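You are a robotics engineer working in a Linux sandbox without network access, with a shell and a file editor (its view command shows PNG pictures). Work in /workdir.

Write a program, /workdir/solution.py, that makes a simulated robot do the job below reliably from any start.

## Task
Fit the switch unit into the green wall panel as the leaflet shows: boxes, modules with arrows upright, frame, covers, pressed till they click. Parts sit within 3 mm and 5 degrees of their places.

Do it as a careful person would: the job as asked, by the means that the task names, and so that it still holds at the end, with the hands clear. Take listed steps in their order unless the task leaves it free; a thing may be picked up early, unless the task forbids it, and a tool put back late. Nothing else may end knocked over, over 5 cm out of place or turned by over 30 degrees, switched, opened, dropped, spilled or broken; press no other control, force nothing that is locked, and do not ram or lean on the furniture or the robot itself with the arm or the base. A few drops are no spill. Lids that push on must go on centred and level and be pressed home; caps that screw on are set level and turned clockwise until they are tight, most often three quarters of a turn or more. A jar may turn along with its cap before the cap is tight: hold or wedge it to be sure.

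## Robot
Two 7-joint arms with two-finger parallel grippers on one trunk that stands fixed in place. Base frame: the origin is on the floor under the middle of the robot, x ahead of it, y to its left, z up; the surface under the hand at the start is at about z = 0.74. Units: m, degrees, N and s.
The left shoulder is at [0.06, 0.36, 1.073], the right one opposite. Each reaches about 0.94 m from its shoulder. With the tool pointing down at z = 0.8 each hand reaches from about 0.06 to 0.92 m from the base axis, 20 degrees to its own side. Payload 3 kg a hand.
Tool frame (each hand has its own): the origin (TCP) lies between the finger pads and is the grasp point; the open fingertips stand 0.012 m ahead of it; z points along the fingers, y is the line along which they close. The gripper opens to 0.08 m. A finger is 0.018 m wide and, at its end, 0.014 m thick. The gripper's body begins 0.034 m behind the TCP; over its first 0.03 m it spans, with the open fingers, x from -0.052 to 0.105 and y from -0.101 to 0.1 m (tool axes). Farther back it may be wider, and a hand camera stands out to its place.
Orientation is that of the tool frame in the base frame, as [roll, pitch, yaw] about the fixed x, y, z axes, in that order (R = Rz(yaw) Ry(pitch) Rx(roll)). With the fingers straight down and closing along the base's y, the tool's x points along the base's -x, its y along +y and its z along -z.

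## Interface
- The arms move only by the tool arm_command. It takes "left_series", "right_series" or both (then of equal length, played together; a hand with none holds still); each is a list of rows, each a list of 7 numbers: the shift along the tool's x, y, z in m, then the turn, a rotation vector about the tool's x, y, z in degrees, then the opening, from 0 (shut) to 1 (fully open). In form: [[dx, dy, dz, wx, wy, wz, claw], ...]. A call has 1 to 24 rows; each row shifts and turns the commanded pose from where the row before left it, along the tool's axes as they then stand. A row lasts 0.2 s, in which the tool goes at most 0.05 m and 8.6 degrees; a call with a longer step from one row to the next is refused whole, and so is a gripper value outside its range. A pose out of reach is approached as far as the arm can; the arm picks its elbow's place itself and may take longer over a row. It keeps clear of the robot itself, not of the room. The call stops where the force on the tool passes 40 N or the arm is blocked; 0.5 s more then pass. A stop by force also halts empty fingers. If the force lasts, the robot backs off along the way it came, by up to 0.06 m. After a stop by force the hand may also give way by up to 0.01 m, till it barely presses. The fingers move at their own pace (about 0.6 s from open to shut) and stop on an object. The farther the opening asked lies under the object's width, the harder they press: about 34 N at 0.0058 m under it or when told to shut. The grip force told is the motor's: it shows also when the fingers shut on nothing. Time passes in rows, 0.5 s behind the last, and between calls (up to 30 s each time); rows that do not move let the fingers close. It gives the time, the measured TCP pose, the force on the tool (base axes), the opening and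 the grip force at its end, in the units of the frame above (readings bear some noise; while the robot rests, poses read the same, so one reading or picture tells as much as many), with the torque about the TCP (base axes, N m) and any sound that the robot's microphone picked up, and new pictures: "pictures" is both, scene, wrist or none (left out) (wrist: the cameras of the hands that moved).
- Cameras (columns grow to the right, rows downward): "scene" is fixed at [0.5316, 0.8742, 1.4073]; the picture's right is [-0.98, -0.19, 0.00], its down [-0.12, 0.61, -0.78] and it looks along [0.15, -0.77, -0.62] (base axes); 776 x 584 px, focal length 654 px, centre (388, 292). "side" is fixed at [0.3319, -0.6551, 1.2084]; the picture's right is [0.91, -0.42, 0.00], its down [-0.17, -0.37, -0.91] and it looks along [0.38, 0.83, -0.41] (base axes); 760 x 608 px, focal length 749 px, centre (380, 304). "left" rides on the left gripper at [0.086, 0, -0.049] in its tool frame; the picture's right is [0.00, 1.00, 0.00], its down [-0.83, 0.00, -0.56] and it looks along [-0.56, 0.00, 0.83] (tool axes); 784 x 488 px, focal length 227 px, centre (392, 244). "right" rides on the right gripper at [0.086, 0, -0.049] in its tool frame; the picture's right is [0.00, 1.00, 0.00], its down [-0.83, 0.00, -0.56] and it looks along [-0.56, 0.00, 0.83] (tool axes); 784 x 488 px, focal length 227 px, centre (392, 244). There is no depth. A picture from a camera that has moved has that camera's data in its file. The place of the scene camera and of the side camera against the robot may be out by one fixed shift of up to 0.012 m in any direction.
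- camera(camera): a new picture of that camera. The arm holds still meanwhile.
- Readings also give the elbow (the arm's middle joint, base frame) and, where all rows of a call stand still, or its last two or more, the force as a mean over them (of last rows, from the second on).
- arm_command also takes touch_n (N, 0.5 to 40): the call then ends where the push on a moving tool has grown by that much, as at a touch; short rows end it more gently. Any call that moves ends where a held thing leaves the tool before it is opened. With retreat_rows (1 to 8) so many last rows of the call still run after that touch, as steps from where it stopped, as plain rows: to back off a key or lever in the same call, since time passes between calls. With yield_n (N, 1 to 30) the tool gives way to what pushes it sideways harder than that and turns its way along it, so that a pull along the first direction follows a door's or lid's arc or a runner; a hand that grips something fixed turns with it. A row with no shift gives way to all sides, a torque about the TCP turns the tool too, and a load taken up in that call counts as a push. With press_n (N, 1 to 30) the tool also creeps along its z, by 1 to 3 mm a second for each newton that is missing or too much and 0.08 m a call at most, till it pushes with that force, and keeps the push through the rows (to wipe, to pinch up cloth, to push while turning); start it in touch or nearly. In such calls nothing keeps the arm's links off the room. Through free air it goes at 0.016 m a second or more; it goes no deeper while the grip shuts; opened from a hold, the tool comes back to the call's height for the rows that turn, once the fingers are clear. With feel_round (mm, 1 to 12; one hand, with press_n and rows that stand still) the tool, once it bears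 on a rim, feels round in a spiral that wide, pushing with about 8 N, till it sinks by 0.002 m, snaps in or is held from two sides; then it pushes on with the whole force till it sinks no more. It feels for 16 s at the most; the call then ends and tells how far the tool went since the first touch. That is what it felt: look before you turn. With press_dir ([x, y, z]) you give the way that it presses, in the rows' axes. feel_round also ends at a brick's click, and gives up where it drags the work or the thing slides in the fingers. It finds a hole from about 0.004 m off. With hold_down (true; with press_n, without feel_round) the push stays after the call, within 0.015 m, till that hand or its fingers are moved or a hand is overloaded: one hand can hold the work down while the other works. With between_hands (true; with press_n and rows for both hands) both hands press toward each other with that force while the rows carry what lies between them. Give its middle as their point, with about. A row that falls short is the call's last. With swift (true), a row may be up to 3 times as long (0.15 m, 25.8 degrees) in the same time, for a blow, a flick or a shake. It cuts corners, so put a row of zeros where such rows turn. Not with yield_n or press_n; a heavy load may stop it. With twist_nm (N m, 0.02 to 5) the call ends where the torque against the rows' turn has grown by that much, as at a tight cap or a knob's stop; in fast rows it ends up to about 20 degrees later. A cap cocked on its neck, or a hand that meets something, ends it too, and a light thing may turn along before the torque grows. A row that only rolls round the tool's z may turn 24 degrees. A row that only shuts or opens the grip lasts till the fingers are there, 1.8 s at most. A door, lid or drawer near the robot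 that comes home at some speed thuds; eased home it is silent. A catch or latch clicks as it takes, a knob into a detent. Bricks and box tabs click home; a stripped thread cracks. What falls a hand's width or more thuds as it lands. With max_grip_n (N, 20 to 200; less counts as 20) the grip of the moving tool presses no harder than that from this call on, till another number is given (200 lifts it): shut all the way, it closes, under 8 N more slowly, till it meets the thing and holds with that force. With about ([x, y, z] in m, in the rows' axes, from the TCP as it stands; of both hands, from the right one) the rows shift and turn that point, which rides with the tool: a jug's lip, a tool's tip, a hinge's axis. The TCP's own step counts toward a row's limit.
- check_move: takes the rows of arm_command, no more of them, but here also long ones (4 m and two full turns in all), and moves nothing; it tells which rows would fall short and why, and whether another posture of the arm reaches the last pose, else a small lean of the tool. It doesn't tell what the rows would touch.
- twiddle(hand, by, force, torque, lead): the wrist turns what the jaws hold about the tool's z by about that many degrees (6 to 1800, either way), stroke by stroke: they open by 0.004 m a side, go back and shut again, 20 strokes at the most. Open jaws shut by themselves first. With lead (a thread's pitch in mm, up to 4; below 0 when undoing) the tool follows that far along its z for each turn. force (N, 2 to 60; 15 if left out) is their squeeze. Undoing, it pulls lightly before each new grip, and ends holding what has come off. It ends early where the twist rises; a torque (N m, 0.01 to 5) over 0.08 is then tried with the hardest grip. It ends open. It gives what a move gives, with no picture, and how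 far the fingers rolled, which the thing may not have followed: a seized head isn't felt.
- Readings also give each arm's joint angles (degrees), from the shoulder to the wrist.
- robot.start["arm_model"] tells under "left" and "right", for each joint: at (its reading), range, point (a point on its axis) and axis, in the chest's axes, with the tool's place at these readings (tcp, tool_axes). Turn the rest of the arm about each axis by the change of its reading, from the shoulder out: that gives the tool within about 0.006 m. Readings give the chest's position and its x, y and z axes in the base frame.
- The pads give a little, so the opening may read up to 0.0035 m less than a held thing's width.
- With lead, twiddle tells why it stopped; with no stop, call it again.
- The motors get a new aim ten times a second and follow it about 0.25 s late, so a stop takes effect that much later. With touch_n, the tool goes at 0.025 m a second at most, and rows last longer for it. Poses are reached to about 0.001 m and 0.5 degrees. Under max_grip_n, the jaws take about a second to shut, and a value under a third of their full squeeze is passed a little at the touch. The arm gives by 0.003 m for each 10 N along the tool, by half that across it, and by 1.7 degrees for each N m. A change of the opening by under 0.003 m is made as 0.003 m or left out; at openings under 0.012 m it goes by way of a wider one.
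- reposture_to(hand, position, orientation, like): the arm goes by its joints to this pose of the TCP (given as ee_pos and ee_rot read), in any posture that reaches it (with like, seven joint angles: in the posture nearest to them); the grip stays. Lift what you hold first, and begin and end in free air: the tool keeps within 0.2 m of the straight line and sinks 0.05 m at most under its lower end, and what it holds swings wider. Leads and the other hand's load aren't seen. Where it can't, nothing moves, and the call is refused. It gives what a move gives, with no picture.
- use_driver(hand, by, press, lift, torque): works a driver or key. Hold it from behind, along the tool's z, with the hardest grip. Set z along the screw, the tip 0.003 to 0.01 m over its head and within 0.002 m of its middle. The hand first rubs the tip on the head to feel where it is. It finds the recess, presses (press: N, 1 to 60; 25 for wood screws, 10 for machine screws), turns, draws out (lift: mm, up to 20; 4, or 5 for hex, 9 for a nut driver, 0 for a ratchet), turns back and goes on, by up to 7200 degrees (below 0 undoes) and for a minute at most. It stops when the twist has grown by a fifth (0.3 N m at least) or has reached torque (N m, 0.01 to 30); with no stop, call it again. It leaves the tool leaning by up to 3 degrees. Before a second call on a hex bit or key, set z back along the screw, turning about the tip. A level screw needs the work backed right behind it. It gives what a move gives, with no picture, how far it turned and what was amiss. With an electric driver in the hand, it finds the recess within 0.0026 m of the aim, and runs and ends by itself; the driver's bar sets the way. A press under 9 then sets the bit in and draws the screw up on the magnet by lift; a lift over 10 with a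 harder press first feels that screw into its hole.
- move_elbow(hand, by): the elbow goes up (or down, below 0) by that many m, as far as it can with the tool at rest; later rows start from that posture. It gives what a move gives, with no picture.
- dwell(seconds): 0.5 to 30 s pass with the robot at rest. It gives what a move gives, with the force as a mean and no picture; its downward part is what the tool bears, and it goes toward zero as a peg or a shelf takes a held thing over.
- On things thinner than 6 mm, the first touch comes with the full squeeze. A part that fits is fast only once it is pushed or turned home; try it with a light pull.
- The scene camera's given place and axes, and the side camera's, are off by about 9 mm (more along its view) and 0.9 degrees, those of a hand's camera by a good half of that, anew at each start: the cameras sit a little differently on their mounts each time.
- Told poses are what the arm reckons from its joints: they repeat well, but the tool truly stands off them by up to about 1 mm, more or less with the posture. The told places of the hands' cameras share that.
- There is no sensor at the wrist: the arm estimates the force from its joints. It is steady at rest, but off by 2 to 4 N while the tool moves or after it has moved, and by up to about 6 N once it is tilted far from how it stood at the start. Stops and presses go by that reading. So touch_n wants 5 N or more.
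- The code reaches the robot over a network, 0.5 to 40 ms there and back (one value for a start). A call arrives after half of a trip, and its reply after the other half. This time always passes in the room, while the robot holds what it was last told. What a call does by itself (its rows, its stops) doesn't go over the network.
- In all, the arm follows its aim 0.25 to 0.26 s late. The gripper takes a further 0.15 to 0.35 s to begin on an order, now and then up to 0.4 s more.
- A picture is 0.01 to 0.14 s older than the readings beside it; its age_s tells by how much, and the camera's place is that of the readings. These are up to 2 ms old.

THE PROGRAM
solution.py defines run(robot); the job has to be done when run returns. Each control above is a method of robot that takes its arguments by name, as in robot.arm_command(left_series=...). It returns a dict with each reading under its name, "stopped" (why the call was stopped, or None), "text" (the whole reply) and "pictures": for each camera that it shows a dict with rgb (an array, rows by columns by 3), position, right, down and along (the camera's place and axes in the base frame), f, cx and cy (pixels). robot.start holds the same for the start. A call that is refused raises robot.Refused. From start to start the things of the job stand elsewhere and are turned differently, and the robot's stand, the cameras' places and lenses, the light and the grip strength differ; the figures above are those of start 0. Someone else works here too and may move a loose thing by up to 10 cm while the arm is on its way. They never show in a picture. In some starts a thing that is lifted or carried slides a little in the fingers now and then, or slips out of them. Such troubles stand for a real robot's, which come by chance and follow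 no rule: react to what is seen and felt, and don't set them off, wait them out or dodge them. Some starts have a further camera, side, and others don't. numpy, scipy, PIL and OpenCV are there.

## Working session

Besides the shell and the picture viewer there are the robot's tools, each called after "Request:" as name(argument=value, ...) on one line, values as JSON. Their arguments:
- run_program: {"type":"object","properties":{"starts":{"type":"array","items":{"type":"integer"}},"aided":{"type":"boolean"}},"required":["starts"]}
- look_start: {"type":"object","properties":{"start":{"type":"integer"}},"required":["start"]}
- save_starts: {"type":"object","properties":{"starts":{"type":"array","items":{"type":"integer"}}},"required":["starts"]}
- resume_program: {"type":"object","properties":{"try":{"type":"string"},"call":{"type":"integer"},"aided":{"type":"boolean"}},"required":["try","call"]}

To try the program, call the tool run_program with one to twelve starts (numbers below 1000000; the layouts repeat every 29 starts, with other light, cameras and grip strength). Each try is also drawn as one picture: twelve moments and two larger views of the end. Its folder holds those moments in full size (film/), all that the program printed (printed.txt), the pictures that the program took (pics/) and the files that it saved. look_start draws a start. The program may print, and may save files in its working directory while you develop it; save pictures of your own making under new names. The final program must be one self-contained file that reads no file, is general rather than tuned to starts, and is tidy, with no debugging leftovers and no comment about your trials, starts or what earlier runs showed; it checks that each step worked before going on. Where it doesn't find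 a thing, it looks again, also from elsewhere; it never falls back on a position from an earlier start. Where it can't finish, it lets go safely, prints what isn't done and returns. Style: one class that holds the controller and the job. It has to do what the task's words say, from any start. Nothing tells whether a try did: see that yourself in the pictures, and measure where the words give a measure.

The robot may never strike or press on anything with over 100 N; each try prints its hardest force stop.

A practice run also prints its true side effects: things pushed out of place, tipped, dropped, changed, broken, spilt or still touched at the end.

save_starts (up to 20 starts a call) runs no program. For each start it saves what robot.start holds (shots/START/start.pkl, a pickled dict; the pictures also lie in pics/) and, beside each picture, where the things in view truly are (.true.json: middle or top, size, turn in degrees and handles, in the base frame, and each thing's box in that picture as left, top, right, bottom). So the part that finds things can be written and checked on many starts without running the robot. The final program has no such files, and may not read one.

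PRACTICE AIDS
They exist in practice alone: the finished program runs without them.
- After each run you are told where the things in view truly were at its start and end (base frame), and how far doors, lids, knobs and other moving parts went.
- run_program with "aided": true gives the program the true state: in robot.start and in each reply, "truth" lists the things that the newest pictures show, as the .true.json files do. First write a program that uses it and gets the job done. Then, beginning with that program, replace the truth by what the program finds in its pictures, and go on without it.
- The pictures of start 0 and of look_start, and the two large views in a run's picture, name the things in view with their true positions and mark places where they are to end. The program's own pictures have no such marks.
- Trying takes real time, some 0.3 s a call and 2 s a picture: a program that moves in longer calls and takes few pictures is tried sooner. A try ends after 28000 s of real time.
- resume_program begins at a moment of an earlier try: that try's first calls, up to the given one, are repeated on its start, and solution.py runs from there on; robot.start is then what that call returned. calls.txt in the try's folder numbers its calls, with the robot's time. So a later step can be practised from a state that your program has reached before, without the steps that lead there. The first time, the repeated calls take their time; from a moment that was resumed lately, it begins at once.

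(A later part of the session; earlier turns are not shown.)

```bash
cd /workdir && sed -n 420,780p solution.py
```

```text
                self.aim[hand] = self.tool(hand)
            raise Trouble(f"the {hand} hand fell short of its goal")
        self.aim[hand] = self.aim[hand] @ twist(miss / 2)

    def swing(self, hand, yaw, tilt, distance):
        """Go by the joints to a pose at the meeting place, with the elbow high and the forearm rolled by the tilt."""
        pose = meeting(hand, yaw, tilt, distance)
        joints = [0, 10, 15, 145, 1.15 * tilt, 65, yaw - 0.8 * tilt]
        angles = Rotation.from_matrix(pose[:3, :3]).as_euler("xyz", degrees=True)
        self.reply = self.robot.reposture_to(hand=hand, position=(pose[:3, 3] / 1000).tolist(),
                                             orientation=angles.tolist(), like=joints)
        self.aim[hand], self.parked[hand] = self.tool(hand), False
        if self.reply["stopped"]:
            raise Trouble(f"the {hand} hand was stopped: {self.reply['stopped']}")

    def toward(self, hand, goal):
        """The command that brings the tool from where it reads to a goal close by."""
        return self.aim[hand] @ inv(self.tool(hand)) @ goal

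    def settle(self, hand, goal):
        """Bring the tool exactly to a goal close by, going by its readings."""
        self.move(hand, self.toward(hand, goal), step=4)
        for _ in range(3):
            miss = untwist(inv(self.tool(hand)) @ goal)
            if norm(miss[:3]) > 0.4 or norm(miss[3:]) > 0.35:
                self.move(hand, self.aim[hand] @ twist(0.6 * miss))

    def feel(self, hand, goal):
        """Go slowly to a goal, or till the hand touches something; returns how far from the goal it ends."""
        self.send(hand, self.path(hand, self.aim[hand], self.toward(hand, goal), 5), touch_n=6)
        return norm(self.tool(hand)[:3, 3] - goal[:3, 3])

    def push(self, hand, limit):
        """Press down by small steps, giving way sideways, till no click is owed or the force reaches the limit."""
        for _ in range(24):
            force = self.force(hand)
            if self.owed <= 0 or norm(force) > limit:
                return
            aside = 0.12 * force[:2] * (norm(force[:2]) > 5)
            if self.send(hand, [shift(*aside, -np.clip((limit - force[2]) / 6, 1, 2.5)) @ self.aim[hand]]):
                return

    def rise(self, hand, height, look=False):
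        self.move(hand, shift(z=self.tool(hand)[2, 3] - self.aim[hand][2, 3] + height) @ self.aim[hand], step=15, look=look)

    def grip(self, hand, width):
        if width != self.claw[hand]:
            self.claw[hand] = width
            self.send(hand, [self.aim[hand]] * 2)

    def look(self, hand):
        if self.send(hand, [self.aim[hand]], look=True):
            raise Trouble(f"the {hand} hand could not hold still")
        return self.view

    # ------------------------------------------------------------ pictures

    def keep_view(self, hand, picture):
        """Store a hand's picture with the pose it was taken from and its colours relative to the wood."""
        rgb = np.asarray(picture["rgb"], np.float32)
        logs = np.log(cv2.GaussianBlur(rgb, (0, 0), 0.7) + 4)
        tone = np.dstack([logs[..., 0] - logs[..., 1], logs[..., 2] - logs[..., 1], logs[..., 1]])
        some = tone[::4, ::4].reshape(-1, 3)
        warm = some[(abs(some[:, 0] - 0.22) < 0.16) & (abs(some[:, 1] + 0.42) < 0.2) & (some[:, 2] > 4)]
        if len(warm) > 2000 or hand not in self.wood:
            self.wood[hand] = np.median(warm, axis=0) if len(warm) else np.array([0.21, -0.38, 4.9])
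        self.view = Record(hand=hand, tool=self.tool(hand), opening=self.opening(hand), held=self.held,
                           image=np.log(rgb + 40), tone=(tone - self.wood[hand]).astype(np.float32), maps=None,
                           f=picture["f"], centre=np.array([picture["cx"], picture["cy"]]) - 0.5)
        return self.view

    def eye(self, view):
        return view.tool @ self.mount[view.hand]

    def project(self, view, points):
        """Pixels of points in the base frame, and whether each lies in the picture."""
        local = apply(inv(self.eye(view)), points)
        pixels = local[..., :2] / np.maximum(local[..., 2:], 1.0) * view.f + view.centre
        inside = (local[..., 2] > 15) & ((pixels > 4) & (pixels < np.array(view.image.shape[1::-1]) - 5)).all(-1)
        return pixels, inside

    @staticmethod
    def sample(image, pixels, method=cv2.INTER_LINEAR):
        flat = pixels.reshape(-1, 2).clip(-9, 9999).astype(np.float32)
        block = np.resize(flat, (len(flat) // 1000 + 1, 1000, 2))
        values = cv2.remap(image, block, None, method, borderMode=cv2.BORDER_REPLICATE)
        return values.reshape(-1, image.shape[2])[:len(flat)].reshape(*pixels.shape[:-1], image.shape[2])

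    def tones(self, view, points):
        """Redness, blueness and brightness (logarithms, against the wood) at points in the base frame."""
        return np.moveaxis(self.sample(view.tone, self.project(view, points)[0]), -1, 0)

    @staticmethod
    def in_hand(view):
        """The solids of the hand that a picture shows, in the base frame."""
        solids = [cuboid((-40, -110, -110), (34, 110, -33))]
        for side in (1, -1):
            for inner, outer, back, front in ((-1, 15, -14, 13.5), (1, 29, -40, -6)):
                ys = sorted(side * (view.opening / 2 + offset) for offset in (inner, outer))
                solids.append(cuboid((-11, ys[0], back), (11.5, ys[1], front)))
        return move_solids(view.tool, solids)

    def seen(self, view, points, solids=()):
        return self.project(view, points)[1] & ~hidden(points, self.eye(view)[:3, 3], [*solids, *self.in_hand(view)])

    def visible_edges(self, view, model, pose, others):
        solids = [*move_solids(pose, model.solids), *others]
        return model.edges[self.seen(view, apply(pose, model.edges[:, :3]), solids)]

    def normals(self, view, edges, poses):
        """Pixels of edge samples, the picture's direction across each edge, and whether they are in view."""
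        pixels, inside = self.project(view, apply(poses, edges[:, :3]))
        along = self.project(view, apply(poses, edges[:, :3] + 0.1 * edges[:, 3:]))[0] - pixels
        along /= norm(along, axis=-1, keepdims=True) + 1e-9
        return pixels, along[..., ::-1] * (1, -1), inside

    def trace(self, view, edges, pose, reach):
        """For each edge sample: its normal, the signed way in pixels to the picture's edge, and that edge's weight."""
        pixels, normal, inside = self.normals(view, edges, pose)
        steps = np.arange(-reach - 1, reach + 1.1, 0.5)
        line = pixels[:, None] + steps[:, None] * normal[:, None]
        beside = normal[:, None, ::-1] * (0.8, -0.8)
        profile = self.sample(view.image, np.array([line - beside, line, line + beside]), cv2.INTER_CUBIC).mean(0)
        change = np.exp(profile[:, 3:]) - np.exp(profile[:, :-3])
        change /= np.exp(profile).mean((1, 2))[:, None, None]
        grey = change.mean(-1, keepdims=True)
        slope, steps = norm(grey + 2 * (change - grey), axis=-1), steps[:-3] + 0.75
        before, here, after = slope[:, :-2], slope[:, 1:-1], slope[:, 2:]
        merit = ((here >= before) & (here > after)) * np.sqrt(here) * np.exp(-(steps[1:-1] / reach) ** 2)
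        rows, best = np.arange(len(edges)), merit.argmax(1)
        a, b, c = before[rows, best], here[rows, best], after[rows, best]
        way = steps[1:-1][best] + 0.25 * np.clip((a - c) / np.minimum(a - 2 * b + c, -1e-6), -2, 2)
        return normal, way, (merit[rows, best] > 0) * inside * np.clip((b - 0.04) / 0.12, 0, 1)

    def rates(self, view, pose, points, normal):
        """How many pixels each sample moves across its edge per unit twist of the pose that carries it."""
        to_eye = inv(self.eye(view)) @ pose
        local = apply(to_eye, points)
        push = np.c_[normal, -(normal * local[:, :2]).sum(1) / local[:, 2]] * view.f / local[:, 2:]
        own = push @ to_eye[:3, :3]
        return np.c_[own, np.radians(np.cross(points, own))], -np.c_[push, np.radians(np.cross(local, push))]

    def fit(self, views, model, pose, spread=FREE, reaches=(5, 4, 3, 2, 2, 1.5), others=(), calibrate=False):
        """Draw a model's edges onto those of the pictures; optionally adjust the camera's mount as well."""
        hand, first = views[0].hand, pose
        stiffness = 1 / np.r_[spread, [20, 20, 20, 3, 3, 3] if calibrate else [1e-6] * 6] ** 2
        for number, reach in enumerate(reaches):
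            if number % 3 == 0:
                shown = [self.visible_edges(view, model, pose, others) for view in views]
            rows, ways, weights = [np.zeros((0, 12))], [np.zeros(0)], [np.zeros(0)]
            for view, edges in zip(views, shown):
                if len(edges):
                    normal, way, weight = self.trace(view, edges, pose, reach)
                    rows.append(np.hstack(self.rates(view, pose, edges[:, :3], normal)))
                    ways.append(way)
                    weights.append(weight)
            rows, ways, weights = np.vstack(rows), np.concatenate(ways), np.concatenate(weights)
            offset, step = np.r_[untwist(inv(first) @ pose), untwist(inv(CAMERA) @ self.mount[hand])], np.zeros(12)
            offset[6:] *= calibrate
            for scale in (1.0, 0.4, 0.25):
                trusted = rows.T * weights / (1 + ((ways - rows @ step) / (scale * reach)) ** 2)
                step = np.linalg.solve(trusted @ rows + np.diag(stiffness), trusted @ ways - stiffness * offset)
            pose = pose @ twist(step[:6])
            if calibrate:
                self.mount[hand] = self.mount[hand] @ twist(step[6:])
        return pose

    def match(self, view, model, pose, others=()):
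        """The share of a model's visible edges that the picture shows where they should be."""
        edges = self.visible_edges(view, model, pose, others)
        if len(edges) < min(0.2 * len(model.edges), 70):
            return 0.0
        _, way, weight = self.trace(view, edges, pose, 2)
        depth = apply(inv(self.eye(view)) @ pose, edges[:, :3])[:, 2]
        return float(np.mean(weight * np.exp(-(way / np.maximum(0.9, 0.45 * view.f / depth)) ** 2)))

    def lock_on(self, view, model, guess, spread, others=()):
        """The best of the fits that start near to and far from a guess, as its match and its pose."""
        poses = [self.fit([view], model, guess, spread, reaches, others) for reaches in REACHES]
        return best_of((self.match(view, model, pose, others), pose) for pose in poses)

    def maps(self, view):
        """A picture's edge directions (as doubled angles), and the patches that have each family's colours."""
        if view.maps is None:
            grey = view.image.mean(-1, keepdims=True)
            image = cv2.GaussianBlur(grey + 2 * (view.image - grey), (0, 0), 0.8)
            dx, dy = cv2.Sobel(image, -1, 1, 0, scale=1 / 8), cv2.Sobel(image, -1, 0, 1, scale=1 / 8)
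            xx, xy, yy = (dx * dx).sum(-1), (dx * dy).sum(-1), (dy * dy).sum(-1)
            view.maps = {"edges": cv2.GaussianBlur(np.dstack([xx - yy, 2 * xy]) / (xx + yy + 0.004)[..., None], (0, 0), 1.3)}
            red, blue, light = np.moveaxis(view.tone, -1, 0)
            green = (red < -0.2) & (blue < 0.2) & (blue > -0.1) & (light > -0.5)
            azure, scarlet = blue - red > 0.85, (red > 0.3) & (blue > -0.15) | (red > -0.03) & (blue > 0.15)
            plain = (red < -0.03) & (blue > 0.09) & (blue - red > 0.17) & ~green & ~azure
            masks = {"panel": green, "box": red > 0.3, "module": plain | azure | scarlet, "frame": plain, "cover": plain,
                     "leaflet": (red < 0) & (blue > 0.08)}
            for family, mask in masks.items():
                view.maps[family] = cv2.GaussianBlur(mask.astype(np.float32), (0, 0), 0.8)[..., None]
        return view.maps

    def fill(self, view, model, poses, others=()):
        """For poses close together: the share of a part's colour on its face, and just outside it (bar the fitted frame)."""
        middle = poses[len(poses) // 2]
        points, eye = apply(middle, model.field), self.eye(view)[:3, 3]
        shown = self.seen(view, points, others)
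        alike = move_solids(self.frame().pose, [cuboid((-41, -112, -9), (41, 112, 5))]) if self.frame() else []
        outside = ~hidden(1.6 * points - 0.6 * eye, eye, move_solids(middle, model.solids) + alike)[shown]
        within = gaps(model.field[shown] - (0, 0, 0.5), model.solids) < 0
        values = self.sample(self.maps(view)[model.family], self.project(view, apply(poses, model.field[shown]))[0])[..., 0]
        return values @ within / max(within.sum(), 1), values @ outside / max(outside.sum(), 1)

    def search(self, view, model, guesses, offsets, others=()):
        """The likeliest of some guessed poses, each tried at many offsets."""
        best = (-np.inf, guesses[0])
        for guess in guesses:
            edges = self.visible_edges(view, model, guess, others)
            if len(edges):
                poses = np.repeat(guess[None], len(offsets), axis=0)
                poses[:, :3, 3] += offsets @ guess[:3, :3].T
                pixels, normal, inside = self.normals(view, edges[::len(edges) // 60 + 1], poses)
                doubled = np.stack([normal[..., 0] ** 2 - normal[..., 1] ** 2, 2 * normal[..., 0] * normal[..., 1]], -1)
                contrast = ((self.sample(self.maps(view)["edges"], pixels) * doubled).sum(-1) * inside).mean(-1)
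                within, outside = self.fill(view, model, poses, others)
                merit = contrast + within - 0.5 * outside
                best = best_of([best, (merit.max(), poses[merit.argmax()])])
        return best[1]

    def score(self, view, model, pose, others=()):
        within, outside = self.fill(view, model, pose[None], others)
        return self.match(view, model, pose, others) * min(within[0] / 0.8, 1) ** 2 * (1 - 0.6 * outside[0])

    # ------------------------------------------------------------ finding things

    def plan_view(self, view, family, z):
        """A family's colour mask laid flat on the level z around the camera, with the point of each cell."""
        x, y, height = self.eye(view)[:3, 3]
        radius = 1.7 * max(height - z, 30)
        span = np.arange(-radius, radius, CELL)
        points = np.dstack([*np.meshgrid(x + span, y + span, indexing="ij"), np.full((len(span),) * 2, z)])
        shown = self.seen(view, points.reshape(-1, 3)).reshape(points.shape[:2])
        shown &= norm(points[..., :2] - (x, y), axis=-1) < radius
        return points, self.sample(self.maps(view)[family], self.project(view, points)[0])[..., 0] * shown

    def blobs(self, view, family):
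        """Points on the sight lines to patches that have the colour and size of a family of parts."""
        points, mask = self.plan_view(view, family, self.table + 35)
        _, labels, facts, _ = cv2.connectedComponentsWithStats((mask < 0.5).astype(np.uint8))
        mask[facts[labels, cv2.CC_STAT_AREA] < (60 / CELL) ** 2] = 1      # windows and print count as part of a patch
        inner, outer = (cv2.GaussianBlur(mask, (0, 0), SHAPES[family].half[0] / CELL * share) for share in (0.6, 1.4))
        response = inner - outer
        peaks = (response == cv2.dilate(response, np.ones((9, 9)))) & (response > 0.1)
        return points[peaks][np.argsort(-response[peaks])]

    def fit_blob(self, view, kind, point):
        """The best pose of a kind of part near a sight line, and its score: first lying flat, then tilted."""
        models = [SHAPES[name] for name, _ in STEPS[-3:]] if kind == "cover" else [SHAPES[kind]]
        family, spins = SHAPES[kind].family, range(0, SHAPES[kind].period, 10)
        offsets = grid(range(-16, 17, 4), range(-80, 81, 5) if family == "frame" else range(-16, 17, 4), [0])
        floors, slopes = [self.table + 12 + 8 * (family == "frame"), self.table], [self.table + 8]
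        eye, top = self.eye(view)[:3, 3], self.panel.pose[2, 3]
        if clearance((eye + (point - eye) * (top - eye[2]) / (point[2] - eye[2]))[None], self.solids_of(self.panel)) < 30:
            floors += [top + models[0].seat + models[0].low + 3, top + 4]
            slopes += [top + models[0].seat + models[0].low + 9]
        directions = [] if kind in TIPPED else np.radians(range(0, 360, 60))
        tilts = [(0, 14), (0, -14), (0, 28)] if kind == "frame" else [(19 * np.cos(t), 19 * np.sin(t)) for t in directions]
        best = (0.0, None)
        for tilt, floor in [*product([(0, 0)], floors), *product(tilts, slopes)]:
            if best[0] > 0.76 or any(tilt) and best[0] < 0.25:
                break
            middle = eye + (point - eye) * (floor - 0.8 * models[0].low - eye[2]) / (point[2] - eye[2])
            guesses = [shift(*middle[:2], floor - models[0].low) @ turn(*tilt) @ turn(z=spin) for spin in spins]
            rough = self.search(view, SHAPES[kind], guesses, offsets)
            for model in models:
                guesses = [rough @ turn(z=spin) for spin in (-5, -2.5, 0, 2.5, 5)]
                pose = self.search(view, model, guesses, grid(range(-6, 7, 2), range(-6, 7, 2), [0]))
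                spread = (10, 10, 5, 12, 12, 20) if any(tilt) else (10, 10, 2, 1, 1, 20)
                pose = self.fit([view], model, pose, spread, (4, 3, 2))
                pose = self.fit([view], model, pose, (10, 10, 10, 12, 12, 20), (3, 2, 1.5))
                best = best_of([best, (self.score(view, model, pose), pose)])
        return best

    def identify(self, view, kind, pose):
        """Tell from its face which part of its family this is; returns it with its arrow along x, or None."""
        def face(spin, xs, ys, z):
            return self.tones(view, apply(pose @ turn(z=spin), grid(xs, ys, [z])))

        def arrow(spin):
            """How well the white print, freed of glare, shows an arrow above and lettering below."""
            x, y = np.mgrid[-18:19, -18:19]
            ink = cv2.morphologyEx(face(spin, x[:, 0], y[0], 12)[2].reshape(x.shape), cv2.MORPH_TOPHAT, np.ones((15, 15)))
            lettering, blank = (ink[(abs(abs(y) - 11) < 5) & (abs(x - middle) < 3)].mean() for middle in (-13, 13.5))
            return lettering + ink[(abs(y) < 2) & (abs(x - 13.5) < 1)].mean() - 2 * blank

        def mark(spin):
            return np.sort(face(spin, range(-21, -12), range(-6, 7), 3)[0])[-25:].mean()

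        def holes(spin):
            def darkest(spin):
                return np.sort(face(spin, range(-3, 4), range(7, 13), 0.5)[2])[:6].mean()
            return (darkest(spin + 90) + darkest(spin + 270) - darkest(spin) - darkest(spin + 180)) / 2

        family = kind if kind.startswith("fallen") else SHAPES[kind].family
        quarters, choices = range(0, 360, 90), [(family, 0, 0.0)]
        if family == "module":
            spin = max(quarters, key=arrow)
            red, blue, _ = face(spin, range(-16, 17, 2), range(-16, 17, 2), 12)
            name = "socket" if np.quantile(red, 0.8) > 0.1 else "dimmer" if np.quantile(blue - red, 0.8) > 0.7 else "switch"
            choices = [(name + " module", spin, 0.0)] * bool(arrow(spin) > 0.15)
        elif family == "cover":
            spin, across = max(quarters, key=mark), max((0, 90), key=holes)
            choices = [("knob cover", 0, 0.0), ("socket cover", across, np.clip(holes(across) - 0.15, -0.1, 0.15))]
            if mark(spin) - np.median([mark(other) for other in quarters]) > 0.2:
                choices = [("rocker cover", spin, 0.0)]
        if family in self.upset:
            choices.append(("upturned " + family, 0, -0.05))
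        parts = []
        for name, spin, bonus in choices:
            fitted = self.fit([view], SHAPES[name], pose @ turn(z=spin), (5, 5, 5, 8, 8, 8), (3, 2, 2, 1.5))
            parts.append((Record(name=name, pose=fitted, score=self.score(view, SHAPES[name], fitted)), bonus))
        return max(parts, key=lambda item: item[0].score + item[1])[0] if parts else None

    def genuine(self, view, part):
        """Tell a part on the unit from a likeness: it hides the edges under it, and a cover is brighter than the frame."""
        edges = self.visible_edges(view, self.unit(), self.panel.pose, ())
        edges = edges[hidden(apply(self.panel.pose, edges[:, :3]), self.eye(view)[:3, 3], self.solids_of(part))]
        if len(edges) > 15 and self.match(view, Record(edges=edges, solids=[]), self.panel.pose) > 0.55:
            return False
        frame = self.frame()
        if not frame or clearance(part.pose[None, :3, 3], self.solids_of(frame)) > 30:
            return True
        y = apply(inv(frame.pose), part.pose[None, :3, 3])[0, 1].clip(-PITCH, PITCH)
        rim = self.tones(view, apply(part.pose, rectangle(25.5, 25.5, 0)[:, :3]))[2]
        border = self.tones(view, apply(frame.pose, rectangle(32, 32, 0, y=PITCH * round(y / PITCH))[:, :3]))[2]
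        return np.median(rim) > np.median(border) + 0.15

    def detect(self, view, families):
        """The loose parts of these families that a picture shows."""
        found, eye = [], self.eye(view)[:3, 3]
        behind = self.solids_of(self.leaflet) if self.leaflet else []
        for family in families:
            tipped = [kind for kind in TIPPED if family in self.upset and family in kind]
            points = self.blobs(view, family)
            around = apply(inv(self.panel.pose @ shift(-100)), points)[:, :2]
            points = points[~hidden(points, eye, behind) & (abs(around) < (440, 520)).all(1)]
            filled = [part.pose[:3, 3] for part in self.fitted if family in part.name]
            seats = [self.seats(name, y)[0][:3, 3] for name, y in self.todo[:1] if family in name]
            for point in [*points[:8], *(seat for seat in seats if self.project(view, seat[None])[1][0])]:
                score, pose, kind = *self.fit_blob(view, family, point), family
                for other in tipped * bool(score < 0.76):
                    score, pose, kind = best_of([(score, pose, kind), (*self.fit_blob(view, other, point), other)])
                part = self.identify(view, kind, pose) if score > 0.3 else None
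                if part and part.score > 0.4 and -12 < part.pose[2, 3] + SHAPES[part.name].low - self.table < 130:
                    apart = all(norm(part.pose[:3, 3] - place) > 25 for place in filled)
                    if apart and self.shows(view, part, 520, 68) and self.genuine(view, part):
                        found.append(part)
        return found

    def solids_of(self, part):
        return move_solids(part.pose, SHAPES[part.name].solids)

    def fixed_solids(self):
        """The panel with what is fitted to it, and the leaflet."""
```

```bash
cd /workdir && sed -n 780,1130p solution.py
```

```text
        """The panel with what is fitted to it, and the leaflet."""
        return [solid for part in [self.panel, self.leaflet, *self.fitted] if part for solid in self.solids_of(part)]

    def spot_panel(self, view, doubt=24):
        """The panel's pose from its green face, with its lettering toward -x; None if it is not in view.

        doubt: how far its height may seem to be off.
        """
        model, top = SHAPES["panel"], self.table + STAND
        points, green = self.plan_view(view, "panel", top)
        mask = cv2.morphologyEx((green > 0.5).astype(np.uint8), cv2.MORPH_OPEN, np.ones((2, 2)))
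        count, labels = cv2.connectedComponents(cv2.morphologyEx(mask, cv2.MORPH_CLOSE, np.ones((5, 5))))
        best, others = (0.45, None), [solid for part in self.fitted for solid in self.solids_of(part)]
        for label in range(1, count):
            if np.sum(labels == label) < 600:
                continue
            middle, size, yaw = cv2.minAreaRect(points[labels == label][:, :2].astype(np.float32))
            yaw = wrap(2 * (yaw + 90 * (size[0] > size[1]))) / 2
            sight = self.eye(view)[:3, 3] - (*middle, top)
            guesses = [shift(*(*middle, top) + sight * z / sight[2]) @ turn(z=yaw + spin)
                       for z, spin in product(range(-doubt, doubt + 1, 6), (-3, 0, 3))]
            pose = self.search(view, model, guesses, grid(range(-6, 7, 3), range(-48, 49, 4), [0]), others)
            pose = self.fit([view], model, pose, (10, 10, 0.3 + 0.4 * doubt, 2, 2, 5), others=others)
            best = best_of([best, (self.match(view, model, pose, others), pose)])
        if best[1] is None:
            return None
        strips = [apply(best[1], grid([x - 3, x, x + 3], range(-95, 96, 2), [0])) for x in (-48, 48)]
        ink = [np.mean(self.tones(view, strip)[2] < np.median(self.tones(view, strip)[2]) - 0.2) for strip in strips]
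        return best[1] @ turn(z=180 * (ink[1] > ink[0] + 0.2))

    def gaze(self, hand, target, yaw, lean, distance):
        """Take a picture of a point from a stance, nearer to the shoulder if need be; None if there is no such pose."""
        pose = stance(yaw, lean)
        pose[:3, 3] = target - apply(pose @ CAMERA, np.array([[0, 0, distance]]))[0]
        inward = (self.shoulder(hand) - pose[:3, 3]) * (1, 1, 0)
        for way in range(0, 130, 20):
            nearer = shift(*way * inward / norm(inward)) @ pose
            if self.slack(hand, nearer) > 5 and self.free(hand, [nearer], 15):
                self.use(hand)
                with suppress(Trouble):
                    self.travel(hand, nearer, look=True)
                    return self.view
        return None

    def find_panel(self, hand):
        """Find the panel from where the hand is, else from above the table."""
        pose = self.spot_panel(self.look(hand))
        for x, y in product((620, 480, 740), (0, 250, -250)):
            if pose is None and self.gaze(hand, np.array([x, y, self.table]), 0, 10, 380):
                pose = self.spot_panel(self.view)
        if pose is None:
            raise Trouble("the panel was not found")
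        self.panel = Record(name="panel", pose=pose)

    def calibrate(self, hand):
        """Find how a hand's camera sits on its mount from several views of the panel."""
        side, model = SIDE[hand], SHAPES["panel"]
        stances = [(0, -12, 330), (0, 22, 250), (40 * side, 12, 185), (-55 * side, 15, 185), (-120 * side, 10, 185)]
        for _ in range(3):
            self.find_panel(hand)
            middle, self.mount[hand] = self.panel.pose[:3, 3], CAMERA
            views = [view for how in stances if (view := self.gaze(hand, middle, *how))]
            seen = [(view, pose) for view in views if (pose := self.spot_panel(view)) is not None]
            if len(seen) < 4:
                continue
            self.mount[hand], pose = self.hand_eye(hand, seen)
            pose = self.fit(views, model, pose, (30, 30, 30, 0.02, 0.02, 30), (6, 5, 4, 3, 2, 2, 1.5, 1.5), calibrate=True)
            if sorted(self.match(view, model, pose) for view in views)[-4] > 0.7:
                self.panel.pose, self.table = level(pose), pose[2, 3] - STAND
                return views
        raise Trouble(f"the {hand} camera could not be calibrated")

    def hand_eye(self, hand, seen):
        """A first mount and panel pose: the shift of the camera that makes all sightings of the panel agree."""
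        rows = np.vstack([np.c_[-self.eye(view)[:3, :3], np.eye(3)] for view, _ in seen])
        places = np.ravel([pose[:3, 3] for _, pose in seen])
        solved = np.linalg.lstsq(np.r_[rows, 0.05 * np.eye(3, 6)], np.r_[places, 0, 0, 0], rcond=None)[0]
        return self.mount[hand] @ shift(*solved[:3]), shift(*solved[3:]) @ turn(z=heading(seen[-1][1]))

    def find_leaflet(self, views):
        """Find the leaflet behind the panel, so that the hands can keep off it."""
        model, others, upright = SHAPES["leaflet"], self.solids_of(self.panel), (20, 20, 0.5, 0.1, 0.1, 10)
        middle = shift(*self.panel.pose[:2, 3], self.table)
        for near in range(240, 440, 40):
            guesses = [shift(near + x, y) @ middle @ turn(z=yaw)
                       for x, y, yaw in product((0, 20), (-130, 0, 130), range(-20, 21, 5))]
            pose = self.search(views[0], model, guesses, grid([-7, 0, 7], range(-65, 66, 10), [0]), others)
            pose = self.fit(views[:1], model, pose, upright, (7, 5, 4), others)
            pose = self.fit(views, model, pose, upright, (7, 5, 4, 3, 2, 2), others)
            score = self.score(views[0], model, pose, others)
            if score > (self.leaflet.score if self.leaflet else 0.3):
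                self.leaflet = Record(name="leaflet", pose=pose, score=score)

    def shows(self, view, part, distance=400, slant=58):
        """Whether a picture should show a part well enough to judge it."""
        sight, model = self.eye(view)[:3, 3] - part.pose[:3, 3], SHAPES[part.name]
        rim = apply(part.pose, rectangle(*0.85 * np.array(model.half), model.high, step=17)[:, :3])
        near = norm(sight) < distance and angle(sight, part.pose[:3, 2]) < slant
        return near and self.seen(view, rim, self.fixed_solids()).mean() > 0.7

    def wanted(self):
        """How many parts of each name may still lie about."""
        names = Counter(name for name, _ in STEPS) - Counter(part.name for part in [*self.fitted, self.held] if part)
        return names + Counter(kind for kind in TIPPED if any(TIPPED[kind].family in name for name in names))

    def note(self, found):
        """Add findings to the list of loose parts: the best at each place, and no more of a kind than the kit has."""
        found, wanted, self.loose = sorted(found + self.loose, key=lambda part: -part.score), self.wanted(), []
        for part in found:
            middle = part.pose[None, :3, 3]
            rivals = [other for other in self.loose
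                      if (abs(apply(inv(other.pose), middle)[0]) < np.r_[SHAPES[other.name].half, 20] + 8).all()]
            if wanted[part.name] and not rivals:
                wanted[part.name] -= 1
                self.loose.append(part)

    def review(self, views, families=()):
        """Check the known parts against new pictures, and search those for these families and for parts that have gone."""
        def judge(part):
            showing, model = [view for view in views if self.shows(view, part)], SHAPES[part.name]
            pose = self.fit(showing, model, part.pose, (5, 5, 5, 5, 5, 5)) if showing else part.pose
            scores = [self.score(view, model, pose) for view in showing] or [0.8 * part.score]
            return pose, (max(scores) + np.mean(scores)) / 2

        families = set(families)
        for part in self.loose:
            if part.score and any(self.shows(view, part) for view in views) and judge(part)[1] < 0.35:
                part.score = 0.0
                families.add(SHAPES[part.name].family)
        found = [part for view in views for part in self.detect(view, sorted(families))]
        for part in found:
            part.pose, part.score = judge(part)
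        self.note(found)

    def survey(self, hand, families, x=0.0, y=250.0):
        """Look at a stretch of the table beside the panel from both sides."""
        places = apply(self.panel.pose, np.array([[x + 15, y * SIDE[hand], -55], [x + 140, y * SIDE[hand], -55]]))
        self.grip(hand, 80)
        views = [self.gaze(hand, places[0], 0, 15, 260), self.gaze(hand, places[1], 180, 24, 225)]
        self.review([view for view in views if view], families)

    def locate(self, name):
        """The loose parts of a name, else a tipped one that may be it, looked for in ever more places."""
        family = SHAPES[name].family
        tours = [(hand, x, y) for x, y in ((0, 250), (0, 0), (-130, 150), (0, 380), (30, 170), (-340, 170))
                 for hand in sorted(HANDS, key=self.parked.get)]
        for hand, x, y in [*tours, (None, 0, 0)]:
            known = [part for part in self.loose if part.name == name and part.score > 0.42]
            tipped = [part for part in self.loose if part.name in TIPPED and family in part.name and part.score > 0.5]
            if known or tipped:
                return known or tipped[:1]
            if hand:
                self.survey(hand, [family], x, y)
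        raise Trouble(f"no {name} was found")

    # ------------------------------------------------------------ planning

    def obstacles(self, but=None):
        loose = [solid for part in self.loose if part is not but for solid in self.solids_of(part)]
        return self.fixed_solids() + loose

    def free(self, hand, poses, margin):
        """Whether the hand, with what it holds, keeps a margin from everything at these poses."""
        points = [BODY, fingers(self.opening(hand))]
        if self.held:
            model = self.held.model
            xs, ys = (np.linspace(-half, half, int(half / 12) + 2) for half in model.half)
            points.append(apply(inv(self.held.grasp), grid(xs, ys, [model.low, 0])))
        points = apply(np.array(poses), np.vstack(points))
        return clearance(points, self.obstacles()) > margin and points[..., 2].min() > self.table + 20 + margin

    def travel(self, hand, goal, look=False):
        """Go to a pose: up as far as the way needs, across and down."""
        start = self.aim[hand]
        for height, back in sorted(product(range(0, 330, 20), (0, 40, 90)), key=lambda way: way[0] + 2 * way[1]):
            floor = min(start[2, 3], goal[2, 3]) + height
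            ends = [shift(z=max(floor - pose[2, 3], 0)) @ pose for pose in (start, goal)]
            corners = [ends[0], *(shift(-back) @ end for end in ends if back), ends[1]]
            poses = [pose for a, b in zip(corners, corners[1:]) for pose in [a, *self.path(hand, a, b, 12)]]
            if self.free(hand, poses, 9) and min(self.slack(hand, pose) for pose in poses[1:]) > -3:
                return self.move(hand, *corners, goal, look=look)
        raise Trouble(f"the {hand} hand has no free way")

    def park(self, hand):
        if not self.parked[hand]:
            self.travel(hand, shift(PARK[0], PARK[1] * SIDE[hand], PARK[2]) @ DOWN)
            self.parked[hand] = True

    def use(self, hand):
        """Make room for a hand to work."""
        self.park(OTHER[hand])
        self.hand, self.parked[hand] = hand, False

    def room(self, pose, opening, solids):
        """The gap around the fingers at a pose, or around the hand's body less its margin, whichever is smaller."""
        body = apply(pose, BODY)
        around_body = min(clearance(body, solids) - 5, body[:, 2].min() - self.table - 25)
        return min(clearance(apply(pose, fingers(opening)), solids), around_body)

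    @staticmethod
    def grasps(model):
        """The ways to hold a part: a key, the lean, and the tool's pose in the part's frame."""
        for (spin, y), lean in product(model.holds, range(-30, 36, 5)):
            grasp = shift(y=y) @ stance(spin, lean)
            yield (spin, y), lean, shift(z=model.tip - (grasp @ lowest_edge(lean))[2, 3]) @ grasp

    @staticmethod
    def tip_height(grasp):
        return apply(grasp, grid([-9, 9], [0], [FINGERTIP]))[:, 2].min()

    def drop(self, model, grasp):
        """How far over its seat a part is when the fingers that hold it can go no lower."""
        return max(0.0, model.landing - model.seat - self.tip_height(grasp))

    def laying(self, model, spot, grasp):
        """The tool's pose that lays a part on the table; a strong lean is eased to keep the hand's body off it."""
        pose = spot @ grasp
        lean = np.degrees(np.arcsin(pose[2, 0]))
        pose = pose @ turn(y=np.clip(lean, -12, 25) - lean)
        foot = apply(pose @ inv(grasp), rectangle(*model.half, min(model.low, model.tip), step=30)[:, :3])
        return shift(z=self.table - foot[:, 2].min()) @ pose

    def options(self, part, seats, aside, skew):
        """The ways within the arms' reach to pick a part up and bring it to one of the seats (or spots aside)."""
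        raised = part.name == "frame" and "frame" not in self.upset and 26 < part.pose[2, 3] - self.table < 34
        model = RAISED_FRAME if raised else SHAPES[part.name]
        for hand, (key, lean, grasp) in product(HANDS, self.grasps(model)):
            take = shift(z=0.2 * abs(skew)) @ grasp @ turn(x=skew)
            hover = shift(z=model.high - model.tip + 22) @ take
            pick = part.pose @ take
            slack = min(self.slack(hand, pose) for pose in (pick, part.pose @ hover, shift(z=70) @ pick))
            for number, seat in enumerate(seats if slack > 2 else []):
                place = self.laying(model, seat, grasp) if aside else seat @ shift(z=self.drop(model, grasp) + 2) @ grasp
                spare = min(slack, self.slack(hand, place), self.slack(hand, shift(z=40) @ place))
                cost = abs(lean) + 4 * abs(skew) + 0.3 * angle(-pick[:3, 2], UP) + 0.6 * max(0, 25 - spare)
                cost += 0.02 * abs(self.roll(hand, pick) - self.roll(hand, place)) + 2 * self.parked[hand]
                cost += 14 * self.tried[part.name, hand, key] + (30 if aside else 5 * max(0, abs(lean) - model.lean))
                if spare > 2 and angle(-place[:3, 2], UP) < 44:
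                    yield Record(cost=cost, part=part, model=model, hand=hand, key=key, grasp=grasp, take=take,
                                 hover=hover, seat=number, place=place, spot=seat if aside else None)

    def plans(self, part, seats, aside=False):
        """The options that leave the hand room, easiest first.

        Where room is short a part is taken a little askew, since the closing jaws turn it square.
        """
        solids, plans = self.obstacles(but=part), []
        for skew in (0, 7, -7):
            if plans and plans[0].cost < 4 * abs(skew):
                break
            for plan in sorted(self.options(part, seats, aside, skew), key=lambda option: option.cost):
                if plans and plan.cost > plans[0].cost:
                    break
                gap = self.approach(plan, solids)
                if gap > 0.5 and self.room(plan.place, plan.model.gapes[1], solids) > 0.5:
                    plan.cost += 2.5 * max(0, 9 - gap)
                    plans = sorted(plans + [plan], key=lambda option: option.cost)
        return plans

    def approach(self, plan, solids):
        """Choose how wide the fingers come down on a part; returns the gap that this leaves to other things."""
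        poses = [plan.part.pose @ shift(z=z) @ plan.take for z in (0, 15, 30)]
        rooms = {gape: min(self.room(pose, gape, solids) for pose in poses) for gape in plan.model.gapes}
        plan.gape = max(rooms, key=lambda gape: min(rooms[gape], 4))
        return rooms[plan.gape]

    def frame(self):
        return next((part for part in self.fitted if part.name == "frame"), None)

    def seats(self, name, y):
        """The poses in which a part is home at a place along the panel; the covers go by the frame."""
        base = self.frame().pose @ shift(z=-SHAPES["frame"].seat) if self.frame() else self.panel.pose
        return [base @ shift(0, y, SHAPES[name].seat) @ turn(z=spin) for spin in SHAPES[name].turns]

    def spots(self, name, but=None):
        """Poses on the free table in front of the panel where a part can be laid down."""
        model, solids = SHAPES[name], self.obstacles(but)
        for y, x in product(sorted(range(-220, 221, 55), key=abs), (-190, -240)):
            pose = shift(x, y, self.table - model.low - self.panel.pose[2, 3]) @ self.panel.pose
            if clearance(pose[None, :3, 3], solids) > max(model.half) + 45:
                yield from (pose @ turn(z=spin) for spin in range(0, 360, 45))

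    def rests(self, part):
        """Poses on the table from which a part that lay on its side rocks upright; for an upturned one, where it lies."""
        model = SHAPES[part.name]
        if part.name.startswith("upturned"):
            return [part.pose]
        poses = [spot @ turn(y=35) @ inv(model.own) for spot in islice(self.spots(model.family, part), 32)]
        return [shift(z=self.table - apply(pose, model.edges[:, :3])[:, 2].min()) @ pose for pose in poses]

    # ------------------------------------------------------------ measuring at the panel

    def unit(self):
        """The panel and what is fitted to it as one model, with the edges that show from above."""
        parts = [(inv(self.panel.pose) @ part.pose, SHAPES[part.name]) for part in [self.panel, *self.fitted]]
        solids = [solid for pose, model in parts for solid in move_solids(pose, model.solids)]
        edges = np.vstack([move_edges(pose, model.edges) for pose, model in parts])
        return Record(edges=edges[~hidden(edges[:, :3], 1e5 * UP, solids)], solids=solids)

    def track_panel(self, view, others=()):
        """Measure the panel anew, for it stands loose; the fitted parts go with it, the frame with some play."""
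        unit, spread = self.unit(), (5, 5, 1, 0.2, 0.2, 3)
        match, pose = self.lock_on(view, unit, level(self.panel.pose), spread, others)
        if match < 0.4 and (guess := self.spot_panel(view, 0)) is not None:
            match, pose = best_of([(match, pose), self.lock_on(view, unit, level(guess), spread, others)])
        if match < 0.35 or abs(pose[2, 3] - self.panel.pose[2, 3]) > 4:
            raise Trouble("the panel is not where it was")
        for part in self.fitted:
            part.pose = pose @ inv(self.panel.pose) @ part.pose
        self.panel.pose = pose
        if frame := self.frame():
            others = [*others, *(solid for part in self.fitted if part is not frame for solid in self.solids_of(part))]
            frame.pose = self.fit([view], SHAPES["frame"], frame.pose, (0.5, 0.5, 0.01, 0.01, 0.01, 0.3), REACHES[0], others)

    def track_held(self, view):
        """Measure how the held part sits in the fingers: about as it was taken, unless it has clearly slid."""
        part, model = self.held, self.held.model
        if not self.holding():
            raise Trouble(f"the {part.name} has slipped out of the fingers")
        best = (0.0, None)
        for x, z, pitch in sorted(product((0, 5, -5), (0, 5, 10, -5), (0, 10, -10)), key=norm):
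            guess = view.tool @ shift(x, 0, z) @ turn(y=pitch) @ inv(part.grasp)
            best = best_of([best, self.lock_on(view, model, guess, (3, 3, 3, 1, 1, 1))])
            if best[0] > 0.68:
                break
        if best[0] < 0.4:
            raise Trouble(f"the {part.name} sits oddly in the fingers")
        match, pose = self.lock_on(view, model, view.tool @ inv(part.taken), (3, 3, 3, 0.6, 0.6, 0.6))
        part.pose = pose if match > best[0] - 0.05 else best[1]
        part.grasp = inv(part.pose) @ view.tool

    def holding(self):
        return bool(self.held) and abs(self.opening(self.hand) + 1 - self.held.model.width) < 4

    def in_seat(self, view, name, y):
        """The part as a picture shows it in its seat, perhaps still proud; None if it is not there or lies askew."""
        model = SHAPES[name]
        self.track_panel(view, move_solids(self.seats(name, y)[0], model.solids))
        others = self.fixed_solids()
        seat, best = self.seats(name, y)[0], (0.45, None)
        for z in (0, 1.5, 4, 8, 14):
            pose = self.fit([view], model, seat @ shift(z=z), (2, 2, 2, 2, 2, 2), others=others)
            best = best_of([best, (self.match(view, model, pose, others) - 0.005 * z, pose)])
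        part = Record(name=name, pose=best[1], score=best[0], hole=y)
        if part.pose is None or self.fill(view, model, part.pose[None], others)[0][0] < 0.65 or not self.genuine(view, part):
            return None
        part.offset = untwist(inv(seat) @ part.pose)
        square = norm(part.offset[3:5]) < 7 and abs(part.offset[5]) < 4
        if square and norm(part.offset[:2]) < 3 and part.offset[2] < model.proud:
            return part
        self.note([part])
```

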